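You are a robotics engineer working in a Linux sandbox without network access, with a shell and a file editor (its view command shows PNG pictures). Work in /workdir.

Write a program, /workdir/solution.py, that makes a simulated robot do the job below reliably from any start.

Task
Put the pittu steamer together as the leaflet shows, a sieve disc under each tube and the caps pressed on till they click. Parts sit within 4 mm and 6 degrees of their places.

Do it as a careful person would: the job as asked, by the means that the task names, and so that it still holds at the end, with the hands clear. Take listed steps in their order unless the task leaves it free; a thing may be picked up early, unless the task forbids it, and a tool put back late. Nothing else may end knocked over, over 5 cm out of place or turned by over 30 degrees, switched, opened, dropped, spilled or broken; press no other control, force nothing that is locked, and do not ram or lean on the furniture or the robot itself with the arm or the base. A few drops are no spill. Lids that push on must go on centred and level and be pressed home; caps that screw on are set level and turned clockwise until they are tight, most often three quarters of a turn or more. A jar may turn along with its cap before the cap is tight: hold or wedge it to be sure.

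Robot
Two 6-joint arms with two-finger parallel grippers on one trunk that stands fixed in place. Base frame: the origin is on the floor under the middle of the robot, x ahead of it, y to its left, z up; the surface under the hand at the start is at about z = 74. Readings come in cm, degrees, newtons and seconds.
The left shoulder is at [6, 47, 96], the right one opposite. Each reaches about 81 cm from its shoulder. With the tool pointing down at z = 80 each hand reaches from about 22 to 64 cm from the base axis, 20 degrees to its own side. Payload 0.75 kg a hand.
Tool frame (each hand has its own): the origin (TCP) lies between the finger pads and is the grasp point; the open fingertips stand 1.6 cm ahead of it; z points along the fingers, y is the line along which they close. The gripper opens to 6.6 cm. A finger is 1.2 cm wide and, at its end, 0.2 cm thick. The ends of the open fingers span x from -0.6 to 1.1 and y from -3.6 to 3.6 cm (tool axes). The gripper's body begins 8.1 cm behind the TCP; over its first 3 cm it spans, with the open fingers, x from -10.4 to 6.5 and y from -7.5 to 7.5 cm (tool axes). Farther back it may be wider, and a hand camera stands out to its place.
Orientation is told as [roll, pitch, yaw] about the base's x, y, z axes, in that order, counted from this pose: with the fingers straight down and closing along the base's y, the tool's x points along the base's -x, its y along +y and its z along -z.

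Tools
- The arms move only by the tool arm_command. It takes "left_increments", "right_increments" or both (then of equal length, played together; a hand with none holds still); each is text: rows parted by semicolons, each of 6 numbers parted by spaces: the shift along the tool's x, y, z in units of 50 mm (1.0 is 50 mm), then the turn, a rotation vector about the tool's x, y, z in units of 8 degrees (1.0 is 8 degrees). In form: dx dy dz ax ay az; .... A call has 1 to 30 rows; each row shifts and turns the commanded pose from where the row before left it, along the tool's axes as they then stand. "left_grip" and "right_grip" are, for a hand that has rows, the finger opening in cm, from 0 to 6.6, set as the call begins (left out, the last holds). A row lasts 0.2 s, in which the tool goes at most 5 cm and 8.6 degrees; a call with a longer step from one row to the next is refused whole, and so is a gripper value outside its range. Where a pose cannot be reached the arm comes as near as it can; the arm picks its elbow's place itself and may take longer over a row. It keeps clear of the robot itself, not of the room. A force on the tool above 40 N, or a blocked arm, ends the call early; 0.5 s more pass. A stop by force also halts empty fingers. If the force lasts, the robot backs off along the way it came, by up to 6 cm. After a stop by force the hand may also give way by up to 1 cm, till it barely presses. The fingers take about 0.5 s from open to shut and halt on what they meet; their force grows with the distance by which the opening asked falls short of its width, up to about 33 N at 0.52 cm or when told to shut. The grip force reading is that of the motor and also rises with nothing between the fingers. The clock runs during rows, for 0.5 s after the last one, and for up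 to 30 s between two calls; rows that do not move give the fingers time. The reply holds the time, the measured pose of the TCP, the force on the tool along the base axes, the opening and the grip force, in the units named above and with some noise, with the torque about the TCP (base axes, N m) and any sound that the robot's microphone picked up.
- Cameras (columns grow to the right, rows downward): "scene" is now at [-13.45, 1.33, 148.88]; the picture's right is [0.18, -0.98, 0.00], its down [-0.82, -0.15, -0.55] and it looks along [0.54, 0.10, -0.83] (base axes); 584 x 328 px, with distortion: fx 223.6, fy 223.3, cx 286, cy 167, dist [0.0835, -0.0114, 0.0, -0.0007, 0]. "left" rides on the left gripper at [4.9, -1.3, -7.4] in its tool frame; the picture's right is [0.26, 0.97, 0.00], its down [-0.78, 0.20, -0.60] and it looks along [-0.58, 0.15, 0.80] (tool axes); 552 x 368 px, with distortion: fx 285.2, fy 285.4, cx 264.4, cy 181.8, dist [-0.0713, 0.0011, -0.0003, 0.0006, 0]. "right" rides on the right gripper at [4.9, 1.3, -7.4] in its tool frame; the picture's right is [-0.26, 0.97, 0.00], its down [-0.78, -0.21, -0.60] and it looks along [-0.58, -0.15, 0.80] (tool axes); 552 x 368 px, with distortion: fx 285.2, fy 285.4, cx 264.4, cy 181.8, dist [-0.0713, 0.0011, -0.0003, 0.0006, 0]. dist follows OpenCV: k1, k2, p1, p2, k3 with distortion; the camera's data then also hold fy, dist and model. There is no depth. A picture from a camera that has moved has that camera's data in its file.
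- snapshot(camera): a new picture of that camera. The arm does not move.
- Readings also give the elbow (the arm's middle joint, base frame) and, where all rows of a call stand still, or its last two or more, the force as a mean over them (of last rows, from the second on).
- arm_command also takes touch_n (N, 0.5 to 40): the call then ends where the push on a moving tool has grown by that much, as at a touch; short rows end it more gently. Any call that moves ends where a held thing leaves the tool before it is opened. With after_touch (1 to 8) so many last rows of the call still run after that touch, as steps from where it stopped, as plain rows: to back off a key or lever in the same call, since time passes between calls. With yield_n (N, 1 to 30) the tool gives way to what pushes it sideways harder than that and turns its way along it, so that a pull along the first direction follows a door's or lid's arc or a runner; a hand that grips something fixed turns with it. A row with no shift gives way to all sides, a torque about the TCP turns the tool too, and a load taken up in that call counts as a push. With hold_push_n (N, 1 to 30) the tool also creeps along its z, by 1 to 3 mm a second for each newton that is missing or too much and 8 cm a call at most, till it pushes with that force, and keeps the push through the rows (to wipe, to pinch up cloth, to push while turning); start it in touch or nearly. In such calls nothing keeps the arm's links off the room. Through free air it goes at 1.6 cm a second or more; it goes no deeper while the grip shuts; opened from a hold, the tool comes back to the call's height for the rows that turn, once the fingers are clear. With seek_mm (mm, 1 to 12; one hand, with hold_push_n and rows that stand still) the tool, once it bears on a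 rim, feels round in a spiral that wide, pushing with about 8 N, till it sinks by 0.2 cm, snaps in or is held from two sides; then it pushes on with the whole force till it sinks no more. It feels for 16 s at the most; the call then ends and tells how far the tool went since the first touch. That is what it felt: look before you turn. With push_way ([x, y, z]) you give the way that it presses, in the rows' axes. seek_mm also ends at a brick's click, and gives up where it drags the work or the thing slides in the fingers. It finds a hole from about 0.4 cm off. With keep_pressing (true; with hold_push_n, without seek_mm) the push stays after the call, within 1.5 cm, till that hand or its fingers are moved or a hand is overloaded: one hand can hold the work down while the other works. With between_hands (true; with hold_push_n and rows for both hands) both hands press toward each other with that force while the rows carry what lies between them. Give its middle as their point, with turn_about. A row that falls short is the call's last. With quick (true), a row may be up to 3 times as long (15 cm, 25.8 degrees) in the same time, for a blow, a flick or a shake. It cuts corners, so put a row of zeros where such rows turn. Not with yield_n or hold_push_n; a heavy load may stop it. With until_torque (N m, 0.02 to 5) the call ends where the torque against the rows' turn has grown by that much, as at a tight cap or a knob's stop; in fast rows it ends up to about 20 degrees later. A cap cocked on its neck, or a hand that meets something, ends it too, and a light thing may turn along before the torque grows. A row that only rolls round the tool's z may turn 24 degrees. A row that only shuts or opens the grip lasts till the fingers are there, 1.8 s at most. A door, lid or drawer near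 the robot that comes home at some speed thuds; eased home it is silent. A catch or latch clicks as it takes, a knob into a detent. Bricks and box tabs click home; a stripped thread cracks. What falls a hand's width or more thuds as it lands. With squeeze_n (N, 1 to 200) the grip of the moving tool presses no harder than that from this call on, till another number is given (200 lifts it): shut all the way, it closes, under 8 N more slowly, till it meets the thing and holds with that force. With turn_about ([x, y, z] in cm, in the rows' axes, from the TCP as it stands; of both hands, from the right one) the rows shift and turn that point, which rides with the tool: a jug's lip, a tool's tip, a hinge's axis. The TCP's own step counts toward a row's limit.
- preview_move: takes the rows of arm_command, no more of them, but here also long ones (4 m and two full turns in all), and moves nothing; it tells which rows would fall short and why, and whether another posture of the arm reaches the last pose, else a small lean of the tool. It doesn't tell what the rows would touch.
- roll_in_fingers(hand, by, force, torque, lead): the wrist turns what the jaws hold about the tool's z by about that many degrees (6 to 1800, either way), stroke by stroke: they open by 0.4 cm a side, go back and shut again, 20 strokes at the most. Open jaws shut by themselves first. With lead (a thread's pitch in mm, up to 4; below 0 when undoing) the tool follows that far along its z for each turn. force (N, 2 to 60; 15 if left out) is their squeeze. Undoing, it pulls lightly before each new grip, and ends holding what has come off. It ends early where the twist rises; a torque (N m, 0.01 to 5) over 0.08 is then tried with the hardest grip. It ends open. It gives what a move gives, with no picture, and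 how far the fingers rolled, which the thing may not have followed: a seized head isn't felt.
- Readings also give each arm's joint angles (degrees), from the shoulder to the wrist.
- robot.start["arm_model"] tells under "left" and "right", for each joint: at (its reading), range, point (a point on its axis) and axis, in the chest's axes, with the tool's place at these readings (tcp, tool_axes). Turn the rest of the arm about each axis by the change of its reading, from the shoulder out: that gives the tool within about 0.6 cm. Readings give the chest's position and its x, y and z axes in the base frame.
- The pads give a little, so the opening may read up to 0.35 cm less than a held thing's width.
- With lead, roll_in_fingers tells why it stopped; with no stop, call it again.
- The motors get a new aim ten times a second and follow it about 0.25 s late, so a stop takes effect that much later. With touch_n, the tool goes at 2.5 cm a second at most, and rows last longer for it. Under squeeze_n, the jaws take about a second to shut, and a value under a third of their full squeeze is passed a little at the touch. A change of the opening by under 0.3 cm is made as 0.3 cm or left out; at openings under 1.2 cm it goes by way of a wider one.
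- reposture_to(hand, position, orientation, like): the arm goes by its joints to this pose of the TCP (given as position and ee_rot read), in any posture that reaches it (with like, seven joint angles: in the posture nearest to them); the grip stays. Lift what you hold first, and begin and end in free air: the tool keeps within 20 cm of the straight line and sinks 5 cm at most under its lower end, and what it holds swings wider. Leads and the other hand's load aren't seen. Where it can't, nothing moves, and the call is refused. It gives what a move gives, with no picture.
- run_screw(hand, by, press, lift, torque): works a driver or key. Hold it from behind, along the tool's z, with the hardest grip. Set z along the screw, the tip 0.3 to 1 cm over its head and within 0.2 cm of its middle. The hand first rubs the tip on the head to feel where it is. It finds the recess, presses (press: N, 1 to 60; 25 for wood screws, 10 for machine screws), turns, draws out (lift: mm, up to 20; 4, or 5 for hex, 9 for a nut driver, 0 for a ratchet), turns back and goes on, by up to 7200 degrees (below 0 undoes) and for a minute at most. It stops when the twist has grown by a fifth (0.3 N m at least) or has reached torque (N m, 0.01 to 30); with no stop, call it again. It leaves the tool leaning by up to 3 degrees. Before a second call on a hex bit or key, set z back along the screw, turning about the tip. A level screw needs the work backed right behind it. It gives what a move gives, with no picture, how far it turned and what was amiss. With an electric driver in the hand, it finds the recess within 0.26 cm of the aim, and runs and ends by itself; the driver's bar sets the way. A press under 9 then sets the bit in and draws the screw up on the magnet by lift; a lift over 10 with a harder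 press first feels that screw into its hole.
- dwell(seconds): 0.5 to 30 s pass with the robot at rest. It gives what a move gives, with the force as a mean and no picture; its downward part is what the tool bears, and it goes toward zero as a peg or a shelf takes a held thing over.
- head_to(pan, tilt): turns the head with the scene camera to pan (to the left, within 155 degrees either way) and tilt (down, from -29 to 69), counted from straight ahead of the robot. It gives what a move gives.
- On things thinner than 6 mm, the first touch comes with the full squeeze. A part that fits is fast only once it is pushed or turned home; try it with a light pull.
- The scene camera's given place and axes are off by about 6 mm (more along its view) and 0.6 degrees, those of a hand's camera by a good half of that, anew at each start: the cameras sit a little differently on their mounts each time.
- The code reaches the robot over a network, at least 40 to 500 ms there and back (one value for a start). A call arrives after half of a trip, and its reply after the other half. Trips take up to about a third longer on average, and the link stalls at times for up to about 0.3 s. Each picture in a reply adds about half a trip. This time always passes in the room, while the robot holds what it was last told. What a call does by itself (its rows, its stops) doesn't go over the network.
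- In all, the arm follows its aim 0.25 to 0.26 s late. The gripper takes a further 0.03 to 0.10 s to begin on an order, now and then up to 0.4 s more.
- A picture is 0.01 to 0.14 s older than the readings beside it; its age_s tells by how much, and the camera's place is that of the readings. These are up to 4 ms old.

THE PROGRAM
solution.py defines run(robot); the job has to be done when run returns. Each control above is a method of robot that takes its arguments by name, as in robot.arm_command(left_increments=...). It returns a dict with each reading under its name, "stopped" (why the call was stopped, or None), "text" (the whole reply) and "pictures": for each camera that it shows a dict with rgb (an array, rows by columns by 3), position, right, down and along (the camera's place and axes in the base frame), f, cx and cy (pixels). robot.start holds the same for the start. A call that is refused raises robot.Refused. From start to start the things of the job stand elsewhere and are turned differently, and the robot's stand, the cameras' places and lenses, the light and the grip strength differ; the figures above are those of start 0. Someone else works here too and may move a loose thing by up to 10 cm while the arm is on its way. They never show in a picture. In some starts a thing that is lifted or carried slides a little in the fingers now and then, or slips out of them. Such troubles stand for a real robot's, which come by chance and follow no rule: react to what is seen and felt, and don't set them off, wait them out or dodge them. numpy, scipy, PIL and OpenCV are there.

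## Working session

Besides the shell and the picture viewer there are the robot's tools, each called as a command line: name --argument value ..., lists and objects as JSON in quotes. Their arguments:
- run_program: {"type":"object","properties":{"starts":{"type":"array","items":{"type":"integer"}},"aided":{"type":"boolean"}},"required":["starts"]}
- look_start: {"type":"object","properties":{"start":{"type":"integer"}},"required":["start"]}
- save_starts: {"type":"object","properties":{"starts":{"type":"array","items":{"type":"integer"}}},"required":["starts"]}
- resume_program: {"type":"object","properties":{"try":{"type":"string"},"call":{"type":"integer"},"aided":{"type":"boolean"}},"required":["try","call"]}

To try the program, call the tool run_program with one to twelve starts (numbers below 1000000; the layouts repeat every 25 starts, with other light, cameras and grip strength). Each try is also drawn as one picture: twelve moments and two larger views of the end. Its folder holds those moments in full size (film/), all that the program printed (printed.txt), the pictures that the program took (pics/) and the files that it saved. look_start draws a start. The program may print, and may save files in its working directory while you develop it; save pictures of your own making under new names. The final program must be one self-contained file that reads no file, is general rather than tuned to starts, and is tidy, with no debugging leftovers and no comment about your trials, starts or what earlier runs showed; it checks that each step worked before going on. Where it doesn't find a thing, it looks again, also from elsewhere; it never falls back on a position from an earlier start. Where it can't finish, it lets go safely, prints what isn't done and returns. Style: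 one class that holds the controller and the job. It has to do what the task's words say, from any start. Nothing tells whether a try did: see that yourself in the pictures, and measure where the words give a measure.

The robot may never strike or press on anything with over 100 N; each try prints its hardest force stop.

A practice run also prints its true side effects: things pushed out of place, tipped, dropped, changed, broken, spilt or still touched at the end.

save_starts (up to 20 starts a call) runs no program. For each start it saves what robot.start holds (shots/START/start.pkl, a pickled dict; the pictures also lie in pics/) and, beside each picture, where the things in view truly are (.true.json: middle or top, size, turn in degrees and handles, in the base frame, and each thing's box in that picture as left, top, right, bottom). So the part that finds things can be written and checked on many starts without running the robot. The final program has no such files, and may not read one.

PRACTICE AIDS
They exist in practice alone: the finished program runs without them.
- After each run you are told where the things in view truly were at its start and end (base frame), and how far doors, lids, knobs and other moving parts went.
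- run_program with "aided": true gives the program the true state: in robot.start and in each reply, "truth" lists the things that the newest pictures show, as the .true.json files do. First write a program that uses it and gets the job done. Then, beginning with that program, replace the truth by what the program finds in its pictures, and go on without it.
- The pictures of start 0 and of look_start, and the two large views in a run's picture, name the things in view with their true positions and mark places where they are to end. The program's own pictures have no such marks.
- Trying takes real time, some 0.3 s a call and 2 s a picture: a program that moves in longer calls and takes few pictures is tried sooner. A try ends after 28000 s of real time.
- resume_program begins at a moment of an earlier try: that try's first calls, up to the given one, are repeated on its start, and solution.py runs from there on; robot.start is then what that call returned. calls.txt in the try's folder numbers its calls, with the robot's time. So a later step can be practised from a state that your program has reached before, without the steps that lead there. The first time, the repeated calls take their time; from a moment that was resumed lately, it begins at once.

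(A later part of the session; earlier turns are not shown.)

```bash
cd /workdir; cat src/c_move.py
```

```text
    # ------------------------------------------------------------ moving

    def joints_for(self, hand, pose):
        """The joint readings at which the tool truly has this pose."""
        q = inverse(hand, frame(-self.x[self.FIRST[hand]:][12:15]) @ pose)
        return q - self.joint_errors(hand, q, self.x)

    def play(self, hand, joints, lags, grip=None, **options):
        """Runs through joint readings, the command leading each by the lag that friction needs."""
        start = self.q[hand]
        command, rows = forward(hand, start + self.lag[hand]), []
        for q, lag in zip([*joints, joints[-1]], [*lags, lags[-1]]):
            step = np.linalg.inv(command) @ forward(hand, q + lag)
            row = np.r_[step[:3, 3] / 5, rotvec(step[:3, :3]) / (8 * DEG)]
            parts = 1 + int(max(np.linalg.norm(row[:3]), np.linalg.norm(row[3:])) / 0.98)
            rows += [" ".join(f"{value:.5f}" for value in row / parts)] * parts
            command = command @ step
        if grip is not None:
            options[hand + "_grip"] = grip
        for chunk in np.array_split(rows, (len(rows) + 29) // 30):
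            self.take_reading(self.robot.arm_command(**{hand + "_increments": "; ".join(chunk)}, **options))
            if self.reading["stopped"]:
                self.lag[hand] = np.zeros(6)
                return False
        moved, lag = self.q[hand] - start, lags[-1]
        slid = (moved * np.sign(lag) > 0.08 * DEG) & (abs(lag) > 0.99 * STICTION)
        self.lag[hand] = np.where(slid, STICTION * np.sign(lag), np.clip(joints[-1] + lag - self.q[hand], -STICTION, STICTION))
        return True

    def follow(self, hand, poses, **options):
        joints, lags = [self.q[hand]], [self.lag[hand]]
        for pose in poses:
            joints.append(self.joints_for(hand, pose))
            lags.append(np.clip(lags[-1] + (joints[-1] - joints[-2]) * STICTION / (0.1 * DEG), -STICTION, STICTION))
        return self.play(hand, joints[1:], lags[1:], **options)

    def move(self, hand, pose, **options):
        return self.follow(hand, sweep(hand, self.pose(hand), pose), **options)

    def creep(self, hand, pose, point=PINCH, rows=4, **options):
        """A short, exact move of a point of the tool frame; friction is taken up before it starts."""
        start, lag = self.q[hand], self.lag[hand]
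        goal = self.joints_for(hand, pose)
        wanted, q = apply(forward(hand, goal), point), goal.copy()
        q[3:] = np.where(abs(goal - start)[3:] < 0.4 * DEG, start[3:], goal[3:])
        for _ in range(2):
            q[:3] += np.linalg.solve(jacobian(hand, q, point)[:, :3], wanted - apply(forward(hand, q), point))
        change = q - start
        change[(abs(change) < 0.04 * DEG) & (change * lag <= 0)] = 0
        lead = np.where(change, STICTION * np.sign(change), lag)
        joints, lags = ([start] * 2, [(lag + lead) / 2, lead]) if abs(lead - lag).max() > 0.1 * DEG else ([], [])
        joints += [start + change * (1 - t ** 1.7) for t in np.linspace(1, 0, rows + 1)[1:]]
        return self.play(hand, joints, lags + [lead] * rows, **options)

    def miss(self, hand, pose, point=PINCH):
        return apply(self.pose(hand), point) - apply(pose, point)

    def set_grip(self, hand, opening, **options):
        self.play(hand, [self.q[hand]], [self.lag[hand]], opening, **options)
        return self.reading[hand + "_width"]

    # ------------------------------------------------------------ planning

    def columns(self, without=(), extra=()):
        """All that stands on the table, as upright columns (x, y, radius, top)."""
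        found = [(0, 0, 500, TABLE - 0.3), *self.clutter, *extra]
        for part in self.parts:
            if part.base is not None and part.parent not in HANDS and not any(part is p for p in without):
                pose = self.pose(part)
                for x, y, _, top, radius, _ in part.shape.solids:
                    centre = apply(pose, np.array([x, y, top]))
                    found.append((*centre[:2], radius, centre[2]))
        return np.array(found)

    def held(self, hand):
        return next((part for part in self.parts if part.parent == hand), None)

    def room(self, hand, pose, points, columns, margin=0.0):
        """Clearance of the hand and forearm at a pose; -inf where the arm cannot take it."""
        q = self.joints_for(hand, pose)
        if not within_limits(q, margin):
            return -np.inf
        return clearance(np.vstack([apply(pose, points), forearm_points(hand, q)]), columns)

    def leaned(self, hand, pose):
        """The pose, leaned outward about the fingertips as far as the arm needs to reach it."""
        across = rot_z(bearing(hand, pose[:3, 3])) @ (0, -1, 0)
        for lean in np.arange(0, 60, 2) * DEG:
            result = nudge(np.r_[0, 0, 0, lean * across], pose[:3, 3]) @ pose
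            if within_limits(self.joints_for(hand, result)):
                break
        return result

    def travel(self, hand, goal, **options):
        """Up, across and down to a pose, on the shortest of some routes that keeps clear."""
        start, columns, part = self.pose(hand), self.columns(), self.held(hand)
        points = hand_points(hand, max(self.reading[hand + "_width"], options.get("grip", 0)))
        if part:
            around = np.arange(24) * 15 * DEG
            foot = part.shape.radius * np.c_[np.cos(around), np.sin(around), 0 * around]
            points = np.vstack([points, apply(np.linalg.inv(start) @ self.pose(part), np.vstack([foot, foot / 2]))])

        def shifted(pose, height, reach):
            offset = pose[:2, 3] - SHOULDER[hand][:2]
            return frame((*(unit(offset) * min(reach - np.linalg.norm(offset), 0)), height - pose[2, 3])) @ pose

        wanted = min(2.0, *(self.room(hand, self.leaned(hand, end), points, columns) - 0.2 for end in (start, goal)))
        lowest, routes = max(start[2, 3], goal[2, 3]), []
        for height in lowest + np.array([0, 2, 4, 7, 10, 14, 18, 23, 28, 34]):
            for reach in (99, 50, 44, 38, 30):
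                corners = [start, shifted(start, height, 99), shifted(start, height, reach),
                           shifted(goal, height, reach), shifted(goal, height, 99), goal]
                legs = [(a, b) for a, b in zip(corners, corners[1:]) if abs(a - b).max() > 1e-3]
                routes.append((sum(np.linalg.norm(a[:3, 3] - b[:3, 3]) + 1 for a, b in legs), legs))
        best = -np.inf, []
        for _, legs in sorted(routes, key=lambda route: route[0]):
            poses, least = [], np.inf
            for pose in (self.leaned(hand, pose) for a, b in legs for pose in sweep(hand, a, b)):
                poses.append(pose)
                least = min(least, self.room(hand, pose, points, columns))
                if least <= best[0]:
                    break
            best = max(best, (least, poses), key=lambda route: route[0])
            if least >= wanted:
                break
        self.note("travel", hand, round(wanted, 1), round(best[0], 1), len(best[1]))
        if best[1] and not self.follow(hand, best[1], **options):
            raise RuntimeError("the arm was stopped on its way")

    def stance_costs(self, hand, kind, place, tilt, columns):
        """What speaks against holding a part at this place with this tilt, for each swing of the tool."""
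        costs, points = [], hand_points(hand, HANDLING[kind].gap)
        for swing in SWINGS:
            pose = grasp_pose(kind, place, bearing(hand, place) + swing, tilt)
            room = self.room(hand, pose, points, columns, 1.0)
            if room > 0.2:
                room = min(room, self.room(hand, raised(pose, HANDLING[kind].depth + 1), points, columns, 1.0),
                           self.room(hand, backed(pose, 6), points, columns))
            costs.append(abs(swing) / (30 * DEG) + 2 * max(2 - room, 0) ** 2 if room > 0.2 else np.inf)
        return np.array(costs)

    def plan_carry(self, hand, part, source, target, columns, seat, tilts=range(0, 56, 5)):
        """Cheapest way for one hand to take a part from source to target (its seat, or the table)."""
        best = SimpleNamespace(cost=np.inf)
        for tilt in tilts:
            cost = tilt / 10 + (max(tilt - HANDLING[part.kind].tilt, 0) / 2 if seat else 0)
            if cost > best.cost:
                break
            take = self.stance_costs(hand, part.kind, source, tilt * DEG, columns)
            if np.isfinite(take).any():
                costs = cost + take[:, None] + self.stance_costs(hand, part.kind, target, tilt * DEG, columns)
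                if seat and part is self.lid:  # one socket should end nearest to the shoulder
                    socket = np.arctan2(*self.pose(part)[1::-1, 0]) - bearing(hand, source)
                    costs += 1 + np.cos(3 * (socket + SWINGS - SWINGS[:, None]))
                i, k = np.unravel_index(costs.argmin(), costs.shape)
                if costs[i, k] < best.cost:
                    best = SimpleNamespace(cost=costs[i, k], part=part, hand=hand, tilt=tilt * DEG, take=SWINGS[i],
                                           put=SWINGS[k], target=target, seat=seat)
        return best

    def least_tilt(self, hand, kind, place):
        for tilt in range(0, 56, 5):
            pose = grasp_pose(kind, place, bearing(hand, place), tilt * DEG)
            if all(within_limits(self.joints_for(hand, raised(pose, up)), 1.0) for up in (0, HANDLING[kind].depth + 1)):
                return tilt
        return 99

    def plan_relay(self, part, parent, target, future=()):
        """Cheapest way to set a part down where the assembling hand can take it on to its seat;
        future: columns that will have come up by then."""
        columns, later = self.columns([part]), self.columns([part, parent], future)
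        source, kind, options = self.place(part), part.kind, []
        final = self.least_tilt(self.hand, kind, target)
        first = {hand: self.least_tilt(hand, kind, source) for hand in HANDS}
        for spot in self.spots:
            room = clearance(spot[None] - (0, 0, 50), columns[1:]) - part.shape.radius
            second = max(final, self.least_tilt(self.hand, kind, spot)) if room > 1.5 else 99
            for hand in HANDS if second < 56 else ():
                tilt = max(first[hand], self.least_tilt(hand, kind, spot))
                crowding = max(4.5 - room, 0) + np.linalg.norm(spot - source) / 40 + (second - final) / 5
                if tilt < 56:
                    options.append((crowding + (tilt + second) / 10, crowding, hand, spot, tilt, second))
        best = SimpleNamespace(cost=np.inf)
        for bound, crowding, hand, spot, tilt, second in sorted(options, key=lambda option: option[0])[:60]:
            if bound + 0.3 > best.cost:
                break
            plan = self.plan_carry(hand, part, source, spot, columns, False, range(tilt, min(tilt + 21, 56), 5))
            if plan.cost < best.cost:
                plan.cost += crowding + self.plan_carry(self.hand, part, spot, target, later, True, [second]).cost
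                best = min(best, plan, key=lambda p: p.cost)
        return best

    def plan_step(self, kind, parent, target):
        """The next carry that brings a part of this kind to, or nearer to, the target."""
        plans = []
        loose = [part for part in self.parts if part.kind == kind and not part.lost and not part.done]
        for part in loose:
            plans.append(self.plan_carry(self.hand, part, self.place(part), target, self.columns([part, parent]), True))
        needed = max(self.least_tilt(self.hand, kind, target) - HANDLING[kind].tilt, 0)
        for part in loose if min(plan.cost for plan in plans) > 4 + 0.6 * needed and kind != "lid" else ():
            plans.append(self.plan_relay(part, parent, target))
            plans[-1].cost += 1
        return min(plans, key=lambda plan: plan.cost)
```

```bash
cd /workdir; cat src/d_job.py; cat src/z_dev.py
```

```text
    # ------------------------------------------------------------ finding everything

    def station(self, hand, bearing_, reach, height, swing=0):
        """An upright tool pose; the bearing counts from straight ahead toward the robot's middle."""
        heading = SIDE[hand] * bearing_ * DEG
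        return frame(SHOULDER[hand] * (1, 1, 0) + rot_z(heading) @ (reach, 0, height),
                     tool_axes(heading + SIDE[hand] * swing * DEG, 0))

    def park(self, hand):
        if np.linalg.norm(self.place(hand) - self.station(hand, *PARK)[:3, 3]) > 5:
            self.travel(hand, self.station(hand, *PARK))

    def map_table(self, views):
        """Free spots and foreign things, from where the pictures show bare wood."""
        cells = box(np.arange(14, 86), np.arange(-62, 66), (TABLE,))
        votes, levels = np.zeros(len(cells)), np.ones((3, len(cells)), bool)
        for view, camera in views:
            pixels = project(view.lens, camera, cells)
            weight = lookup(view.clear, pixels) * ~self.covered(cells + (0, 0, 0.1), camera[:3, 3])
            votes += weight * (lookup(view.wood, pixels) - 0.55) / np.linalg.norm(cells - camera[:3, 3], axis=1) ** 2
            for level in (1, 2):
                levels[level] &= ~lookup(view.wood, project(view.lens, camera, cells + (0, 0, 2 * level)))
        known = np.array([(*self.place(part)[:2], part.shape.radius, 99) for part in self.parts if not part.lost])
        ours = (np.hypot(cells[:, :1] - known[:, 0], cells[:, 1:2] - known[:, 1]) < known[:, 2] + 1.5).any(1)
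        bare = ((votes > 0) | ours).reshape(128, 72).astype(np.uint8)
        bare = np.maximum(bare, ~cv2.dilate(cv2.erode(1 - bare, np.ones((2, 2))), np.ones((5, 5))) & 1)
        self.bare = [bare.ravel() > 0]
        table = np.zeros_like(bare)
        cv2.fillConvexPoly(table, cv2.convexHull(cv2.findNonZero(cv2.erode(bare, np.ones((5, 5))))), 1)
        foreign = (table > bare).ravel() & (cv2.dilate(bare, np.ones((7, 7))).ravel() > 0)
        tops = TABLE + 2.5 * np.cumprod(levels, 0).sum(0)
        self.clutter = [(*cell[:2], 1.0, top) for cell, top in zip(cells[foreign], tops[foreign])]
        roomy = cv2.distanceTransform(bare, cv2.DIST_L2, 5).ravel() > 4.5
        self.spots = cells[roomy & (cells[:, 0] % 2 == 0) & (cells[:, 1] % 2 == 0)]

    def survey(self):
        for hand in HANDS:
            pictures = [self.robot.start["pictures"][hand]]
            clear = self.leaned(hand, raised(self.pose(hand), max(PARK[2] - self.place(hand)[2], 0)))
            for pose in (clear, self.station(hand, *PARK)):
                self.move(hand, pose, grip=OPEN)
                pictures.append(self.robot.snapshot(camera=hand)["pictures"][hand])
            self.mount[hand] = fit_mount(hand, pictures, self.reading[hand + "_width"])
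        self.robot.head_to(pan=8, tilt=48)
        self.look("scene")
        views = []
        for hand in HANDS:
            for station in STATIONS[hand]:
                self.move(hand, self.station(hand, *station))
                views.append((self.look(hand), self.camera_pose(hand)))
            self.move(hand, self.station(hand, *PARK))
        self.map_table(views)
        self.hand = min(HANDS, key=lambda hand: np.linalg.norm(self.place(self.pot) - SHOULDER[hand]))

    # ------------------------------------------------------------ handling a part

    def pick(self, plan):
        hand, part, how = plan.hand, plan.part, HANDLING[plan.part.kind]

        def aim():
            return grasp_pose(part.kind, self.place(part), bearing(hand, self.place(part)) + plan.take, plan.tilt)

        planned = self.place(part)
        self.park(HANDS[hand == "left"])
        self.travel(hand, backed(aim(), 6), grip=max(how.gap, 4.4))
        for distance in (6, 1.5):
            if distance < 6:
                self.move(hand, backed(aim(), distance), grip=how.gap)
            self.look(hand)
            if not part.seen or np.linalg.norm(self.place(part) - planned) > 2:
                self.move(hand, backed(self.pose(hand), 7 - distance))
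                return False
        for _ in range(3):
            self.creep(hand, aim())
            self.note("pickmiss", self.miss(hand, aim()))
            if np.linalg.norm(self.miss(hand, aim())) < 0.2:
                break
        width = self.set_grip(hand, 0)
        self.note("grip", part.kind, width, self.reading[hand + "_gripper_force"])
        if abs(width - how.width + 0.15) > 0.45:
            self.set_grip(hand, how.gap)
            self.move(hand, backed(self.pose(hand), 7))
            return False
        pose, closing = self.pose(part), self.pose(hand)[:3, 1]
        pose[:3, 3] += closing * (closing @ (self.place(hand) - pose[:3, 3] - (0, 0, how.tip)))
        self.attach(part, hand, pose, (0.1, 0.1, 2, 2 * (part is self.lid)), how.tip + 0.5)
        self.move(hand, raised(self.pose(hand), 2.5))
        self.look(hand)
        return True

    def aim_held(self, plan, target):
        """Tool pose that stands the held part upright on the target."""
        tool, pose = self.pose(plan.hand), self.pose(plan.part)
        level = turn(np.cross(pose[:3, 2], (0, 0, 1)))
        closing = level @ tool[:3, 1]
        spin = bearing(plan.hand, target) + plan.put - np.arctan2(-closing[0], closing[1])
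        return frame(target, rot_z(spin) @ level) @ frame(-pose[:3, 3]) @ tool

    def foot(self, hand):
        return apply(np.linalg.inv(self.pose(hand)), self.place(self.held(hand)))

    def release(self, plan, parent):
        hand, part = plan.hand, plan.part
        pose = self.pose(part)
        self.set_grip(hand, HANDLING[part.kind].gap)
        heading = np.arctan2(pose[1, 0], pose[0, 0])
        self.attach(part, parent, frame((*pose[:2, 3], plan.target[2]), rot_z(heading)),
                    (0.2, 0.03, 0.2, 2 * (part is self.lid)) if parent is None else (0.15, 0.15, 2, 2 * (part is self.lid)))
        self.move(hand, backed(self.pose(hand), 4.5))
        self.look(hand)

    def set_down(self, plan):
        hand = plan.hand
        self.travel(hand, self.aim_held(plan, plan.target + (0, 0, 2)))
        self.look(hand)
        self.creep(hand, self.aim_held(plan, plan.target), self.foot(hand), rows=6)
        self.note("down", self.place(plan.part) - plan.target)
        self.release(plan, None)

    def insert(self, plan, parent, seat):
        hand, part, how = plan.hand, plan.part, HANDLING[plan.part.kind]

        def aim(height, short=0.0):
            target = apply(self.pose(parent), seat)
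            return self.aim_held(plan, target + (0, 0, height) - rot_z(bearing(hand, target) + plan.put) @ (short, 0, 0))

        columns = self.columns()
        self.travel(hand, self.leaned(hand, aim(how.depth + 2.5, how.standoff if part is self.lid else 0)))
        self.look(hand)
        self.move(hand, aim(how.depth + 1.5))
        self.creep(hand, aim(how.depth + 0.6), self.foot(hand))
        self.look(hand)
        for attempt in range(8):
            miss = self.miss(hand, aim(how.depth), self.foot(hand))
            self.note("align", miss)
            if np.hypot(*miss[:2]) < 0.08 and miss[2] < 0.7:
                break
            self.creep(hand, aim(how.depth + max(miss[2] - 0.1, 0.3)), self.foot(hand))
        self.look(hand)
        self.note("align", self.miss(hand, aim(how.depth), self.foot(hand)))
        self.creep(hand, aim(how.depth - 0.4), self.foot(hand))
        self.note("enter", self.miss(hand, aim(0), self.foot(hand)), self.reading[hand + "_ft_force"])
        self.creep(hand, aim(0), self.foot(hand))
        self.note("seat", self.miss(hand, aim(0), self.foot(hand)), self.reading[hand + "_ft_force"])
        self.look(hand)
        if part.kind == "cap":
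            self.press(plan)
        plan.target = apply(self.pose(parent), seat)
        self.release(plan, parent)
        part.done = True

    def press(self, plan):
        hand = plan.hand
        before = self.place(hand)
        way = self.pose(hand)[2, :3] * -1
        self.play(hand, [self.q[hand]] * 12, [self.lag[hand]] * 12, hold_push_n=24, push_way=[float(v) for v in way])
        self.note("press", self.place(hand) - before, self.reading["text"])

    def assemble(self, kind, parent, seat):
        for _ in range(6):
            plan = self.plan_step(kind, parent, apply(self.pose(parent), seat))
            self.note("plan", kind, {k: v for k, v in vars(plan).items() if k != "part"})
            if not np.isfinite(plan.cost):
                break
            if self.pick(plan):
                if plan.seat:
                    self.insert(plan, parent, seat)
                    return plan.part
                self.set_down(plan)
        raise RuntimeError(f"a {kind} could not be put in")

    def do(self):
        self.survey()
        self.assemble("lid", self.pot, np.array([0, 0, 8.0]))
        self.assemble("valve", self.lid, np.array([0, 0, 4.8]))
        sockets = sorted(SOCKETS, key=lambda at: -np.linalg.norm(apply(self.pose(self.lid), np.r_[at, 0]) - SHOULDER[self.hand]))
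        for at in sockets:
            self.assemble("disc", self.lid, np.r_[at, 1.18])
        tubes = [self.assemble("tube", self.lid, np.r_[at, 1.38]) for at in sockets]
        for tube in tubes:
            self.assemble("cap", tube, np.array([0, 0, 11.3]))
        self.park(self.hand)


import pickle, copy, traceback, time
np.set_printoptions(precision=2, suppress=True, linewidth=200)
NAME={'steamer pot':'pot','steamer lid':'lid','valve weight':'valve','sieve disc':'disc','pittu tube':'tube','tube cap':'cap'}
class Spy:
    def __init__(s,r): s.r=r; s.start=r.start; s.Refused=getattr(r,'Refused',Exception); s.n=0; s.truth=None; s.say=None
    def __getattr__(s,k):
        def f(**a):
            s.n+=1; o=getattr(s.r,k)(**a)
            if k=='snapshot':
                s.truth=o.get('truth'); s.pic={a:b for a,b in o['pictures'][a['camera']].items() if a!='rgb'}
            else:
                extra=[l for l in o['text'].split('\n') if not l.split(':')[0].startswith(('left_','right_','chest','head p')) and not l.startswith('t:') and l.strip() and 'joints allow' not in l]
                if o['stopped'] or extra: s.say('  reply',o['stopped'],' | '.join(extra)[:400])
            return o
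        return f
class Dev(SteamerJob):
    def __init__(s,robot):
        s.out=open('log.txt','w'); s.looks=[]
        super().__init__(Spy(robot)); s.robot.say=s.note
    def note(s,w,*a):
        if w=='fit': a=[' '.join('%s %.2f/%.1f'%(k,m or 0,sh) for k,m,sh in a[0])]
        if w=='plan': a=[a[0]]+['%s=%s'%(k,np.round(v/DEG) if k in('tilt','take','put') else np.round(v,1) if k in('cost','target') else v) for k,v in a[1].items()]
        print('%3d'%s.robot.n,w,*[round(float(x),2) if isinstance(x,float) else x for x in a],file=s.out,flush=True)
    def look(s,camera,*a,**k):
        pre=pickle.dumps({k:v for k,v in vars(s).items() if k not in('out','looks','robot','reading','bare','clutter','spots')})
        v=super().look(camera,*a,**k)
        s.looks.append(dict(n=s.robot.n,cam=camera,pre=pre,pic=s.robot.pic,truth=s.robot.truth,args=(a,k),reading={k:v for k,v in s.reading.items() if k not in('pictures','arm_model','truth')},post=[(p.kind,None if p.base is None else s.pose(p),p.lost,p.seen,p.done,p.parent if p.parent in HANDS else None) for p in s.parts]))
        if s.robot.truth and not s.lid.lost:
            T=[t for t in s.robot.truth if t['name'] in NAME]; o=[]
            for p in s.parts:
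                c=[t for t in T if NAME[t['name']]==p.kind]
                if p.base is None or not c or not(p.parent is not None or p is s.pot): continue
                P=s.pose(p); mid=apply(P,np.array([0,0,p.shape.height/2])); t=min(c,key=lambda t:np.linalg.norm(mid-t['centre']))
                if np.linalg.norm(mid-t['centre'])<5: o.append('%s%s%s t%s/%.0f e%s'%(p.kind,'*' if p.parent in HANDS else '',t['centre'],t['tilt'],np.degrees(np.arccos(P[2,2])),mid-t['centre']))
            s.note('  true',' '.join(o))
        return v
def run(robot):
    j=Dev(robot)
    try: j.do()
    except Exception: j.note('EXC',traceback.format_exc()); print(traceback.format_exc()[-300:])
    finally:
        pickle.dump(dict(looks=j.looks,clutter=j.clutter,spots=j.spots,bare=getattr(j,'bare',None)),open('looks.pkl','wb')); print('cpu %.0f'%time.process_time())
```

```bash
cd /workdir; cat build.sh; ls runs; cat runs/011_start0/log.txt | cut -c1-260
```

```text
cd /workdir; cat src/a_geom.py src/b_see.py src/c_move.py src/d_job.py src/z_dev.py > solution.py; python3 -c "import solution"
002_start1
004_start0
005_start0
006_start0
007_start0
007_start26
008_start26
009_start1
009_start11
009_start13
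009_start17
009_start19
009_start22
009_start31
009_start5
010_start0
010_start5
011_start0
011_start5
 10 try pot [45.08 13.35 74.  ] 0.8
 10 try lid [56.39 34.25 74.  ] 0.66
 10   true pot[42.7, 12.3, 78.4] t0/0 e[ 2.07  0.75 -0.  ]
 12 fit pot 0.80/0.8 lid 0.84/0.5
 12 try valve [41.09 30.76 74.  ] 1.0
 12 try disc [49.4  -4.74 74.  ] 0.0
 12 try disc [ 78.41 -12.27  74.  ] 0.47
 12 try disc [ 71.67 -21.75  74.  ] 0.46
 12 try disc [78.15 10.75 74.  ] 0.54
 12 try disc [ 75.74 -11.44  74.  ] 0.46
 12 try tube [ 58.33 -15.11  74.  ] 0.84
 12 try tube [62.25 13.2  74.  ] 0.71
 12 try tube [59.78 -2.53 74.  ] 0.62
 12 try cap [ 76.25 -11.61  74.  ] 0.41
 12 try cap [48.6  -3.69 74.  ] 0.0
 12 try cap [ 76.95 -21.59  74.  ] 0.43
 12 try cap [ 78.13 -18.54  74.  ] 0.49
 12 try cap [76.62 11.95 74.  ] 0.34
 12   true pot[42.7, 12.3, 78.4] t0/0 e[ 1.9   0.47 -0.  ]
 14 fit pot 0.82/0.2 lid 0.87/1.0 valve 1.00/1.0 tube 0.70/1.0
 14 try disc [71.6  15.78 74.  ] 0.47
 14 try disc [76.43  8.18 74.  ] 0.23
 14 try disc [63.58 36.51 74.  ] 0
 14 try disc [74.56  9.7  74.  ] 0.58
 14 try disc [70.11  0.75 74.  ] 0
 14 try cap [75.96  8.75 74.  ] 0.4
 14 try cap [79.07 -0.28 74.  ] 0.34
 14 try cap [70.74 13.68 74.  ] 0.4
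 14 try cap [68.71  7.01 74.  ] 0
 14 try cap [79.75 -3.84 74.  ] 0.29
 14   true pot[42.7, 12.3, 78.4] t0/0 e[ 1.75  0.51 -0.  ]
 16 fit pot 1.00/0.1 lid 0.77/1.0 tube 0.94/0.3
 16 try disc [65.12  7.96 74.  ] 0
 16 try disc [65.75 47.4  74.  ] 0.54
 16   true pot[42.7, 12.3, 78.4] t0/0 e[1.66 0.57 0.  ]
 18 fit pot 1.00/0.6 lid 0.84/0.8 tube 0.74/1.0 tube 0.82/1.0
 18 try disc [39.94 -7.43 74.  ] 0.64
 18 try disc [71.68 17.29 74.  ] 0.53
 18 try disc [ 72.3  -15.94  74.  ] 0.43
 18 try disc [ 75.37 -20.36  74.  ] 0.62
 18 try disc [66.58 11.72 74.  ] 0
 18 try cap [39.97 -6.55 74.  ] 0.99
 18 try cap [ 74.71 -20.17  74.  ] 0.39
 18 try cap [76.6  -8.75 74.  ] 0.47
 18 try cap [ 81.96 -27.26  74.  ] 0.44
 18 try cap [ 71.69 -15.79  74.  ] 0.35
 18   true pot[42.7, 12.3, 78.4] t0/0 e[1.63 0.56 0.  ]
 20 fit pot 0.92/0.7 tube 0.85/0.4 tube 0.90/0.6 cap 1.00/1.0
 20 try disc [30.71 -4.52 74.  ] 1.0
 20 try disc [ 31.42 -26.5   74.  ] 1.0
 20 try disc [48.61 -4.75 74.  ] 0.79
 20 try disc [ 60.45 -25.12  74.  ] 0.91
 20 try cap [48.36 -4.02 74.  ] 1.0
 20 try cap [ 42.08 -15.44  74.  ] 1.0
 20   true pot[42.7, 12.3, 78.4] t0/0 e[1.63 0.56 0.01]
 22 fit pot 0.89/1.0 lid 0.95/0.3 valve 1.00/1.0 disc 1.00/0.9 tube 0.82/1.0 tube 0.74/1.0 tube 0.72/1.0 cap 0.95/1.0 cap 0.90/1.0 cap 0.94/0.7
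 22   true pot[42.7, 12.3, 78.4] t0/0 e[1.63 0.56 0.01]
 25 fit pot 0.99/0.6 lid 0.79/0.5 disc 1.00/0.7 disc 1.00/0.8 tube 0.63/1.0 tube 0.76/1.0 tube 0.65/1.0 cap 1.00/1.0 cap 1.00/1.0 cap 1.00/1.0
 25   true pot[42.7, 12.3, 78.4] t0/0 e[1.62 0.52 0.01]
 27 fit pot 0.94/1.0 lid 0.82/0.9 valve 0.99/1.0 disc 1.00/0.7 tube 0.73/0.8 cap 1.00/1.0 cap 1.00/1.0
 27   true pot[42.7, 12.3, 78.4] t0/0 e[1.44 0.38 0.01]
 29 fit pot 0.91/0.3 disc 1.00/1.0 tube 0.80/1.0 tube 0.87/0.9 tube 0.74/1.0 cap 1.00/0.9 cap 1.00/1.0 cap 1.00/0.6
 29   true pot[42.7, 12.3, 78.4] t0/0 e[1.38 0.37 0.01]
 31 fit disc 1.00/1.0 tube 0.93/1.0 cap 1.00/1.0 cap 1.00/0.5 cap 1.00/0.7
 31   true pot[42.7, 12.3, 78.4] t0/0 e[1.37 0.35 0.01]
 33 fit pot 0.92/0.3 lid 1.00/0.1 disc 1.00/1.0 disc 1.00/1.0 tube 0.66/1.0 tube 0.75/1.0 tube 0.64/1.0 cap 1.00/0.5 cap 0.97/1.0 cap 1.00/1.0
 33   true pot[42.7, 12.3, 78.4] t0/0 e[1.36 0.34 0.01]
 34 plan lid cost=0.5 hand=left tilt=0.0 take=0.0 put=0.0 target=[44.1 12.6 82. ] seat=True
 34 travel left 2.0 3.3 23
 36 fit lid 0.81/0.6
 36   true pot[42.7, 12.3, 78.4] t0/0 e[1.35 0.34 0.01]
 38 fit lid 0.80/0.5
 38   true pot[42.7, 12.3, 78.4] t0/0 e[1.35 0.34 0.01]
 39 pickmiss [0.04 0.01 0.02]
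 40 grip lid 1.73 33.3
 42 fit lid 0.71/0.4
 42   true pot[42.7, 12.3, 78.4] t0/0 e[1.35 0.34 0.01] lid*[53.8, 33.4, 78.8] t1/0 e[ 1.21  0.41 -0.09]
 42 travel left 1.8 2.7 17
 44 fit pot 1.00/0.1 lid 0.68/0.4 disc 1.00/0.5 cap 0.11/0.5
 44 fit pot 1.00/0.1 lid 0.68/0.4 disc 1.00/0.5
 44   true pot[42.7, 12.3, 78.4] t0/0 e[1.35 0.34 0.01] lid*[34.6, 20.1, 88.7] t1/1 e[ 1.24  0.24 -0.02]
 47 fit lid 0.66/0.4 tube 0.95/0.3 cap 0.68/0.8
 47   true pot[42.7, 12.3, 78.4] t0/0 e[1.34 0.33 0.01] lid*[42.8, 12.2, 86.6] t1/0 e[1.27 0.38 0.07]
 47 align [ 0.02 -0.06  0.66]
 48 fit lid 0.66/0.4 tube 0.94/0.3 cap 0.65/0.8
 48   true pot[42.7, 12.3, 78.4] t0/0 e[1.34 0.33 0.01] lid*[42.8, 12.2, 86.6] t1/0 e[1.27 0.4  0.08]
 48 align [ 0.02 -0.04  0.67]
 49 enter [0.03 0.08 0.66] [0.5, -0.3, -0.4]
 50 seat [0.08 0.02 0.12] [0.6, -0.2, 0.9]
 51 fit lid 0.68/0.5 cap 0.61/0.7
 51   true pot[42.7, 12.3, 78.4] t0/0 e[1.34 0.34 0.01] lid*[42.8, 12.3, 85.0] t0/0 e[1.34 0.36 0.14]
 54 fit lid 0.87/0.6 disc 1.00/0.3 tube 0.77/0.9 cap 0.96/0.8
 54   true pot[42.7, 12.3, 78.4] t0/0 e[1.34 0.34 0.01] lid[42.8, 12.3, 85.0] t0/0 e[1.38 0.35 0.08]
 54 plan valve cost=1.5 hand=left tilt=0.0 take=0.0 put=0.0 target=[44.2 12.6 86.9] seat=True
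 54 travel left 2.0 2.1 16
 56 fit valve 1.00/1.0
 56   true pot[42.7, 12.3, 78.4] t0/0 e[1.34 0.34 0.01] lid[42.8, 12.3, 85.0] t0/0 e[1.38 0.35 0.08]
 58 fit valve 0.98/1.0
 58   true pot[42.7, 12.3, 78.4] t0/0 e[1.34 0.34 0.01] lid[42.8, 12.3, 85.0] t0/0 e[1.37 0.35 0.08]
 59 pickmiss [-0.   -0.04 -0.04]
 60 grip valve 2.03 33.4
 62 fit valve 0.97/0.5
 62   true pot[42.7, 12.3, 78.4] t0/0 e[1.34 0.34 0.01] lid[42.8, 12.3, 85.0] t0/0 e[1.37 0.35 0.08] valve*[39.6, 30.3, 77.7] t0/1 e[ 1.12  0.28 -0.11]
 62 travel left 2.0 2.4 16
 64 fit lid 0.85/0.6 valve 1.00/0.5 disc 1.00/0.3 tube 0.78/0.5 cap 1.00/1.0 cap 0.32/0.5
 64 fit lid 0.85/0.6 valve 1.00/0.5 disc 1.00/0.3 tube 0.78/0.5 cap 1.00/1.0
 64   true pot[42.7, 12.3, 78.4] t0/0 e[1.33 0.34 0.01] lid[42.8, 12.3, 85.0] t0/0 e[1.36 0.34 0.08] valve*[42.8, 12.4, 91.7] t1/1 e[ 1.37  0.39 -0.02]
 67 fit lid 0.86/0.5 valve 1.00/0.5 tube 0.80/0.5 cap 0.98/1.0 cap 0.21/0.4
 67 fit lid 0.86/0.5 valve 1.00/0.5 tube 0.80/0.5 cap 0.98/1.0
 67   true pot[42.7, 12.3, 78.4] t0/0 e[1.34 0.34 0.01] lid[42.8, 12.3, 85.0] t0/0 e[1.36 0.35 0.09] valve*[42.8, 12.2, 90.0] t1/0 e[ 1.32  0.39 -0.03]
 67 align [-0.05 -0.06  0.49]
 68 fit lid 0.85/0.5 valve 1.00/0.5 tube 0.82/0.5 cap 0.97/1.0 cap 0.21/0.4
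 68 fit lid 0.85/0.5 valve 1.00/0.5 tube 0.82/0.5 cap 0.97/1.0
 68   true pot[42.7, 12.3, 78.4] t0/0 e[1.34 0.34 0.01] lid[42.8, 12.3, 85.0] t0/0 e[1.36 0.35 0.09] valve*[42.7, 12.2, 90.0] t1/0 e[ 1.42  0.39 -0.04]
 68 align [-0.05 -0.06  0.47]
 69 enter [-0.06 -0.09  1.  ] [0.9, -0.7, 1.3]
 70 seat [-0.05 -0.07  0.12] [1.0, -1.3, 1.8]
 71 fit lid 0.83/0.4 valve 1.00/0.5 tube 0.00/0.2 tube 0.80/0.5 cap 0.76/1.0
 71 fit lid 0.83/0.4 valve 1.00/0.5 tube 0.80/0.5 cap 0.76/1.0
 71   true pot[42.7, 12.3, 78.4] t0/0 e[1.34 0.34 0.01] lid[42.8, 12.3, 85.0] t0/0 e[1.36 0.36 0.09] valve*[42.8, 12.2, 88.2] t0/0 e[1.34 0.38 0.02]
 74 fit lid 0.84/0.6 valve 1.00/1.0 disc 1.00/0.3 tube 0.74/1.0 cap 1.00/0.8
 74   true pot[42.7, 12.3, 78.4] t0/0 e[1.33 0.34 0.01] lid[42.8, 12.3, 85.0] t0/0 e[1.36 0.35 0.09] valve[42.8, 12.2, 88.0] t0/0 e[ 1.37  0.39 -0.04]
 74 plan disc cost=1.5 hand=left tilt=0.0 take=0.0 put=0.0 target=[49.3 12.5 83.2] seat=True
 74 travel left 2.0 3.3 17
 76 fit disc 1.00/1.0 disc 1.00/0.4 cap 1.00/0.1 cap 0.93/0.9
 76   true pot[42.7, 12.3, 78.4] t0/0 e[1.32 0.34 0.01] lid[42.8, 12.3, 85.0] t0/0 e[1.35 0.35 0.09] valve[42.8, 12.2, 88.0] t0/0 e[ 1.36  0.38 -0.04]
 78 fit disc 1.00/0.8 cap 0.82/0.7
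 78   true pot[42.7, 12.3, 78.4] t0/0 e[1.32 0.34 0.01] lid[42.8, 12.3, 85.0] t0/0 e[1.35 0.35 0.09] valve[42.8, 12.2, 88.0] t0/0 e[ 1.36  0.38 -0.03]
 79 pickmiss [-0.01  0.03 -0.16]
 80 grip disc 1.06 32.7
 82 fit disc 0.98/0.6 cap 0.03/0.3 cap 1.00/0.3
 82 fit disc 0.98/0.6 cap 1.00/0.3
 82   true pot[42.7, 12.3, 78.4] t0/0 e[1.32 0.34 0.01] lid[42.8, 12.3, 85.0] t0/0 e[1.35 0.35 0.09] valve[42.8, 12.2, 88.0] t0/0 e[ 1.36  0.38 -0.03] disc*[28.8, -4.7, 77.3] t0/0 e[ 1.44  0.22 -0.02]
 82 travel left 1.4 1.6 22
 84 fit lid 0.64/0.2 valve 0.99/0.4 disc 0.34/0.6 disc 0.01/0.3 tube 0.04/0.7 cap 1.00/0.4 cap 0.98/1.0
 84 fit lid 0.64/0.2 valve 0.99/0.4 cap 1.00/0.4 cap 0.98/1.0
 84   true pot[42.7, 12.3, 78.4] t0/0 e[1.32 0.34 0.01] lid[42.8, 12.3, 85.0] t0/0 e[1.35 0.35 0.09] valve[42.8, 12.2, 88.0] t0/0 e[1.3  0.4  0.09] disc*[47.7, 12.1, 89.3] t1/1 e[ 1.36  0.37 -0.1 ]
 87 fit lid 0.66/0.2 valve 0.93/0.4 disc 0.93/0.6 disc 0.23/0.9 cap 0.66/0.9
 87 fit lid 0.66/0.2 valve 0.93/0.4 disc 0.93/0.6 cap 0.66/0.9
 87 try disc [55.05 13.06 74.  ] 0
 87 try disc [52.18  8.51 74.  ] 0
 87 try disc [77.2   0.06 74.  ] 0.41
 87 try disc [ 69.69 -36.58  74.  ] 0.36
 87   true pot[42.7, 12.3, 78.4] t0/0 e[1.32 0.34 0.01] lid[42.8, 12.3, 85.0] t0/0 e[1.35 0.35 0.09] valve[42.8, 12.2, 88.0] t0/0 e[1.29 0.4  0.09] disc*[47.8, 12.1, 86.7] t0/0 e[ 1.41  0.37 -0.03]
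 87 align [-0.02 -0.03  0.42]
 88 fit lid 0.65/0.2 valve 0.94/0.4 disc 0.96/0.6 cap 0.65/0.8
 88 try disc [55.04 13.06 74.  ] 0
 88 try disc [52.17  8.51 74.  ] 0
 88 try disc [77.16  0.06 74.  ] 0.43
 88 try disc [ 69.64 -36.55  74.  ] 0.36
 88   true pot[42.7, 12.3, 78.4] t0/0 e[1.32 0.34 0.01] lid[42.8, 12.3, 85.0] t0/0 e[1.35 0.35 0.09] valve[42.8, 12.2, 88.0] t0/1 e[1.29 0.39 0.09] disc*[47.8, 12.1, 86.7] t0/1 e[ 1.4   0.37 -0.04]
 88 align [-0.02 -0.03  0.41]
 89 enter [-0.01 -0.12  1.35] [-3.9, 2.3, -0.3]
 90 seat [-0.07  0.01 -0.09] [-0.6, 0.3, 0.7]
 91 fit lid 0.61/0.2 valve 0.95/0.5 disc 0.60/0.3 tube 0.00/0.1 cap 0.66/0.5
 91 fit lid 0.61/0.2 valve 0.95/0.5 disc 0.60/0.3 cap 0.66/0.5
 91 try disc [78.02 -0.95 74.  ] 0.39
 91 try disc [53.86 13.01 74.  ] 0
 91 try disc [58.59  7.78 74.  ] 0
 91 try disc [79.65 -3.5  74.  ] 0.27
 91   true pot[42.7, 12.3, 78.4] t0/0 e[1.32 0.34 0.01] lid[42.8, 12.3, 85.0] t0/0 e[1.35 0.35 0.09] valve[42.8, 12.2, 88.0] t0/0 e[1.3  0.39 0.08] disc*[47.8, 12.1, 84.5] t1/0 e[ 1.37  0.43 -0.14]
 94 fit lid 0.71/0.3 valve 1.00/0.4 disc 0.32/0.9 cap 1.00/0.3 cap 1.00/0.5
 94 fit lid 0.71/0.3 valve 1.00/0.4 cap 1.00/0.3 cap 1.00/0.5
 94 try disc [ 78.89 -12.68  74.  ] 0.57
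 94 try disc [52.4  9.7 74. ] 0
 94 try disc [53.17 12.14 74.  ] 0
 94 try disc [ 78.81 -15.46  74.  ] 0.42
 94 try disc [54.86  8.25 74.  ] 0
 94   true pot[42.7, 12.3, 78.4] t0/0 e[1.32 0.34 0.01] lid[42.8, 12.3, 85.0] t0/0 e[1.35 0.35 0.09] valve[42.8, 12.2, 88.0] t0/0 e[1.3  0.39 0.08] disc[47.8, 12.1, 84.4] t0/0 e[1.37 0.43 0.04]
 94 plan disc cost=7.3 hand=right tilt=0.0 take=30.0 put=0.0 target=[26. -8. 74.] seat=False
 94 travel left 1.7 2.2 29
 95 travel right 1.8 2.0 28
 97 fit disc 1.00/1.0 cap 0.86/0.9 cap 0.92/0.9 cap 0.90/0.9
 97   true pot[42.7, 12.3, 78.4] t0/0 e[1.33 0.33 0.01] lid[42.8, 12.3, 85.0] t0/0 e[1.35 0.34 0.09] valve[42.8, 12.2, 88.0] t0/0 e[1.3  0.38 0.08] disc[47.8, 12.1, 84.4] t0/0 e[1.38 0.42 0.04]
 99 fit disc 1.00/0.8 cap 0.92/0.7 cap 0.80/0.7
 99 try disc [42.   -4.06 74.  ] 0.0
 99 try disc [ 39.46 -33.17  74.  ] 0.3
 99 try disc [39.36 -2.84 74.  ] 0.0
 99   true pot[42.7, 12.3, 78.4] t0/0 e[1.32 0.33 0.01] lid[42.8, 12.3, 85.0] t0/0 e[1.35 0.34 0.09] valve[42.8, 12.2, 88.0] t0/0 e[1.3  0.39 0.08] disc[47.8, 12.1, 84.4] t0/0 e[1.37 0.42 0.05]
100 pickmiss [-0.03 -0.06 -0.02]
101 grip disc 1.06 32.7
103 fit disc 1.00/0.6 cap 0.96/0.4 cap 0.79/0.2 cap 1.00/0.3
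103 try disc [ 31.45 -26.28  74.  ] 0.0
103 try disc [42.45 -4.59 74.  ] 0.0
103 try disc [ 39.43 -33.22  74.  ] 0.31
103 try disc [28.92  4.24 74.  ] 0.44
103   true pot[42.7, 12.3, 78.4] t0/0 e[1.32 0.33 0.01] lid[42.8, 12.3, 85.0] t0/0 e[1.35 0.34 0.09] valve[42.8, 12.2, 88.0] t0/0 e[1.3  0.39 0.08] disc[47.8, 12.1, 84.4] t0/0 e[1.37 0.42 0.05] disc*[29.3, -26.8, 77.8] t0/0 e[ 1.62  0.22 -0.08]
103 travel right 2.0 2.3 15
105 fit disc 1.00/0.6 cap 1.00/0.1
105 try disc [26.6  -8.26 74.  ] 0.0
105 try disc [27.09 18.7  74.  ] 0.37
105   true pot[42.7, 12.3, 78.4] t0/0 e[1.33 0.34 0.01] lid[42.8, 12.3, 85.0] t0/0 e[1.35 0.36 0.09] valve[42.8, 12.2, 88.0] t0/0 e[1.3  0.4  0.08] disc[47.8, 12.1, 84.4] t0/0 e[1.38 0.44 0.05] disc*[24.6, -8.5, 76.9] t1/1 e[ 1.49  0.2  -0.12]
106 down [-0.03 -0.02  0.03]
109 fit disc 1.00/0.9 cap 1.00/0.3
109   true pot[42.7, 12.3, 78.4] t0/0 e[1.33 0.32 0.01] lid[42.8, 12.3, 85.0] t0/0 e[1.36 0.34 0.09] valve[42.8, 12.2, 88.0] t0/0 e[1.31 0.38 0.08] disc[47.8, 12.1, 84.4] t0/0 e[1.38 0.42 0.05]
109 plan disc cost=3.0 hand=left tilt=0.0 take=0.0 put=-45.0 target=[41.5  8.3 83.3] seat=True
109 travel right 2.0 3.6 33
111 travel left 2.0 4.6 43
114 fit disc 1.00/1.0 cap 1.00/0.4 cap 0.69/0.4
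114 try disc [ 39.38 -35.27  74.  ] 0.36
114 try disc [ 37.02 -41.03  74.  ] 0.43
114 try disc [ 37.48 -38.55  74.  ] 0.36
114   true pot[42.7, 12.3, 78.4] t0/0 e[1.34 0.34 0.01] lid[42.8, 12.3, 85.0] t0/0 e[1.37 0.35 0.09] valve[42.8, 12.2, 88.0] t0/0 e[1.32 0.39 0.08] disc[47.8, 12.1, 84.4] t0/0 e[1.39 0.43 0.05]
116 fit disc 1.00/0.8 cap 0.76/0.4
116   true pot[42.7, 12.3, 78.4] t0/0 e[1.35 0.34 0.01] lid[42.8, 12.3, 85.0] t0/0 e[1.37 0.35 0.09] valve[42.8, 12.2, 88.0] t0/0 e[1.32 0.4  0.08] disc[47.8, 12.1, 84.4] t0/0 e[1.39 0.43 0.04]
117 pickmiss [ 0.04  0.12 -0.09]
118 grip disc 1.04 33.4
120 fit disc 0.99/0.6 cap 0.78/0.6 cap 0.95/0.3
120 try disc [ 70.24 -13.49  74.  ] 0.58
120 try disc [ 67.09 -13.06  74.  ] 0.35
120 try disc [26.66 -8.06 74.  ] 0.0
120 try disc [ 21.71 -33.88  74.  ] 0.39
120 try disc [ 72.63 -14.36  74.  ] 0
120   true pot[42.7, 12.3, 78.4] t0/0 e[1.34 0.34 0.01] lid[42.8, 12.3, 85.0] t0/0 e[1.37 0.35 0.09] valve[42.8, 12.2, 88.0] t0/0 e[1.32 0.4  0.08] disc[47.8, 12.1, 84.4] t0/0 e[1.39 0.43 0.04] disc*[24.6, -8.0, 77.3] t0/0 e[ 1.45  0.16 -0.05]
120 travel left 1.3 1.5 22
122 fit lid 0.63/0.3 valve 0.93/0.7 disc 0.95/0.5 disc 0.44/0.6 cap 1.00/0.2 cap 0.91/0.5
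122 fit lid 0.63/0.3 valve 0.93/0.7 disc 0.95/0.5 cap 1.00/0.2 cap 0.91/0.5
122 try disc [ 52.71 -38.87  74.  ] 0.0
122 try disc [55.15 10.67 74.  ] 0
122 try disc [ 48.85 -36.14  74.  ] 0.61
122 try disc [ 45.77 -40.6   74.  ] 0.55
122 try disc [ 54.47 -43.91  74.  ] 0.0
122   true pot[42.7, 12.3, 78.4] t0/0 e[1.35 0.34 0.01] lid[42.8, 12.3, 85.0] t0/0 e[1.38 0.35 0.08] valve[42.8, 12.2, 88.0] t0/1 e[1.33 0.4  0.08] disc[47.8, 12.1, 84.4] t0/0 e[ 1.37  0.48 -0.04] disc*[40.1, 8.0, 88.8] t0/1 e[ 1.4   0.34 -0.06]
125 fit lid 0.63/0.3 valve 0.96/0.8 disc 0.92/0.5 disc 0.64/0.6 tube 0.04/0.5 cap 1.00/0.2 cap 0.88/0.5
125 fit lid 0.63/0.3 valve 0.96/0.8 disc 0.92/0.5 disc 0.64/0.6 cap 1.00/0.2 cap 0.88/0.5
125 try disc [ 52.68 -39.42  74.  ] 0.0
125 try disc [ 46.4  -40.73  74.  ] 0.6
125 try disc [ 48.87 -36.42  74.  ] 0.55
125 try disc [57.83 11.98 74.  ] 0
125 try disc [71.35 -2.36 74.  ] 0.32
125   true pot[42.7, 12.3, 78.4] t0/0 e[1.35 0.34 0.01] lid[42.8, 12.3, 85.0] t0/0 e[1.38 0.35 0.08] valve[42.8, 12.2, 88.0] t0/1 e[1.33 0.4  0.06] disc[47.8, 12.1, 84.4] t0/0 e[ 1.39  0.48 -0.06] disc*[40.0, 8.1, 86.9] t1/0 e[ 1.39  0.31 -0.12]
125 align [-0.1  0.1  0.5]
126 align [ 0.05 -0.09  0.49]
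127 align [-0.06  0.07  0.09]
128 align [ 0.07 -0.14  0.63]
129 align [-0.07  0.03  0.24]
130 fit lid 0.71/0.3 valve 0.98/0.8 disc 0.90/0.5 disc 0.90/0.6 tube 0.05/0.6 cap 1.00/0.2 cap 0.87/0.5
130 fit lid 0.71/0.3 valve 0.98/0.8 disc 0.90/0.5 disc 0.90/0.6 cap 1.00/0.2 cap 0.87/0.5
130 try disc [ 48.95 -36.91  74.  ] 0.46
130 try disc [ 53.   -38.58  74.  ] 0.0
130 try disc [ 47.02 -41.18  74.  ] 0.49
130 try disc [58.07 12.02 74.  ] 0
130 try disc [40.15  4.03 74.  ] 0
130   true pot[42.7, 12.3, 78.4] t0/0 e[1.35 0.34 0.01] lid[42.8, 12.3, 85.0] t0/0 e[1.38 0.35 0.08] valve[42.8, 12.2, 88.0] t0/1 e[1.33 0.41 0.07] disc[47.8, 12.1, 84.4] t0/0 e[ 1.4   0.48 -0.06] disc*[40.0, 8.0, 86.6] t1/0 e[ 1.42  0.29 -0.07]
130 align [-0.07 -0.02  0.25]
131 enter [-0.06 -0.02  1.66] [0.8, -0.2, 1.6]
132 seat [ 0.01 -0.11  0.1 ] [0.7, -0.7, 1.2]
133 fit lid 0.69/0.2 valve 0.95/0.8 disc 0.85/0.2 disc 0.33/0.6 cap 1.00/0.2 cap 0.88/0.5
133 fit lid 0.69/0.2 valve 0.95/0.8 disc 0.85/0.2 cap 1.00/0.2 cap 0.88/0.5
133 try disc [ 49.15 -36.78  74.  ] 0.46
133 try disc [ 44.48 -39.13  74.  ] 0.47
133 try disc [71.34 -2.04 74.  ] 0.35
133 try disc [62.66  8.44 74.  ] 0
133 try disc [43.15 -1.77 74.  ] 0
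133   true pot[42.7, 12.3, 78.4] t0/0 e[1.35 0.34 0.01] lid[42.8, 12.3, 85.0] t0/0 e[1.38 0.35 0.08] valve[42.8, 12.2, 88.0] t0/1 e[1.33 0.42 0.07] disc[47.8, 12.1, 84.4] t0/0 e[ 1.39  0.48 -0.05] disc*[40.1, 7.9, 84.6] t1/0 e[ 1.43  0.34 -0.02]
136 fit lid 0.73/0.4 valve 1.00/0.8 disc 0.95/0.5 disc 0.57/0.8 cap 0.97/0.7 cap 0.99/0.5 cap 0.92/0.9
136 try disc [ 48.99 -36.43  74.  ] 0.48
136 try disc [ 34.54 -50.78  74.  ] 0.44
136 try disc [55.18 10.63 74.  ] 0
136 try disc [43.48  3.99 74.  ] 0
136 try disc [ 45.91 -40.76  74.  ] 0.54
136   true pot[42.7, 12.3, 78.4] t0/0 e[1.35 0.34 0.01] lid[42.8, 12.3, 85.0] t0/0 e[1.38 0.35 0.08] valve[42.8, 12.2, 88.0] t0/1 e[1.33 0.42 0.07] disc[47.8, 12.1, 84.4] t0/0 e[ 1.39  0.48 -0.05] disc[40.1, 7.9, 84.4] t0/0 e[1.41 0.46 0.01]
136 EXC Traceback (most recent call last):
  File "solution.py", line 1154, in run
    try: j.do()
         ~~~~^^
  File "solution.py", line 1109, in do
    self.assemble("disc", self.lid, np.r_[at, 1.18])
    ~~~~~~~~~~~~~^^^^^^^^^^^^^^^^^^^^^^^^^^^^^^^^^^^
  File "solution.py", line 1092, in assemble
    plan = self.plan_step(kind, parent, apply(self.pose(parent), seat))
  File "solution.py", line 927, in plan_step
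    for part in loose if min(plan.cost for plan in plans) > 4 + 0.6 * needed and kind != "lid" else ():
                         ~~~^^^^^^^^^^^^^^^^^^^^^^^^^^^^^
ValueError: min() iterable argument is empty
```

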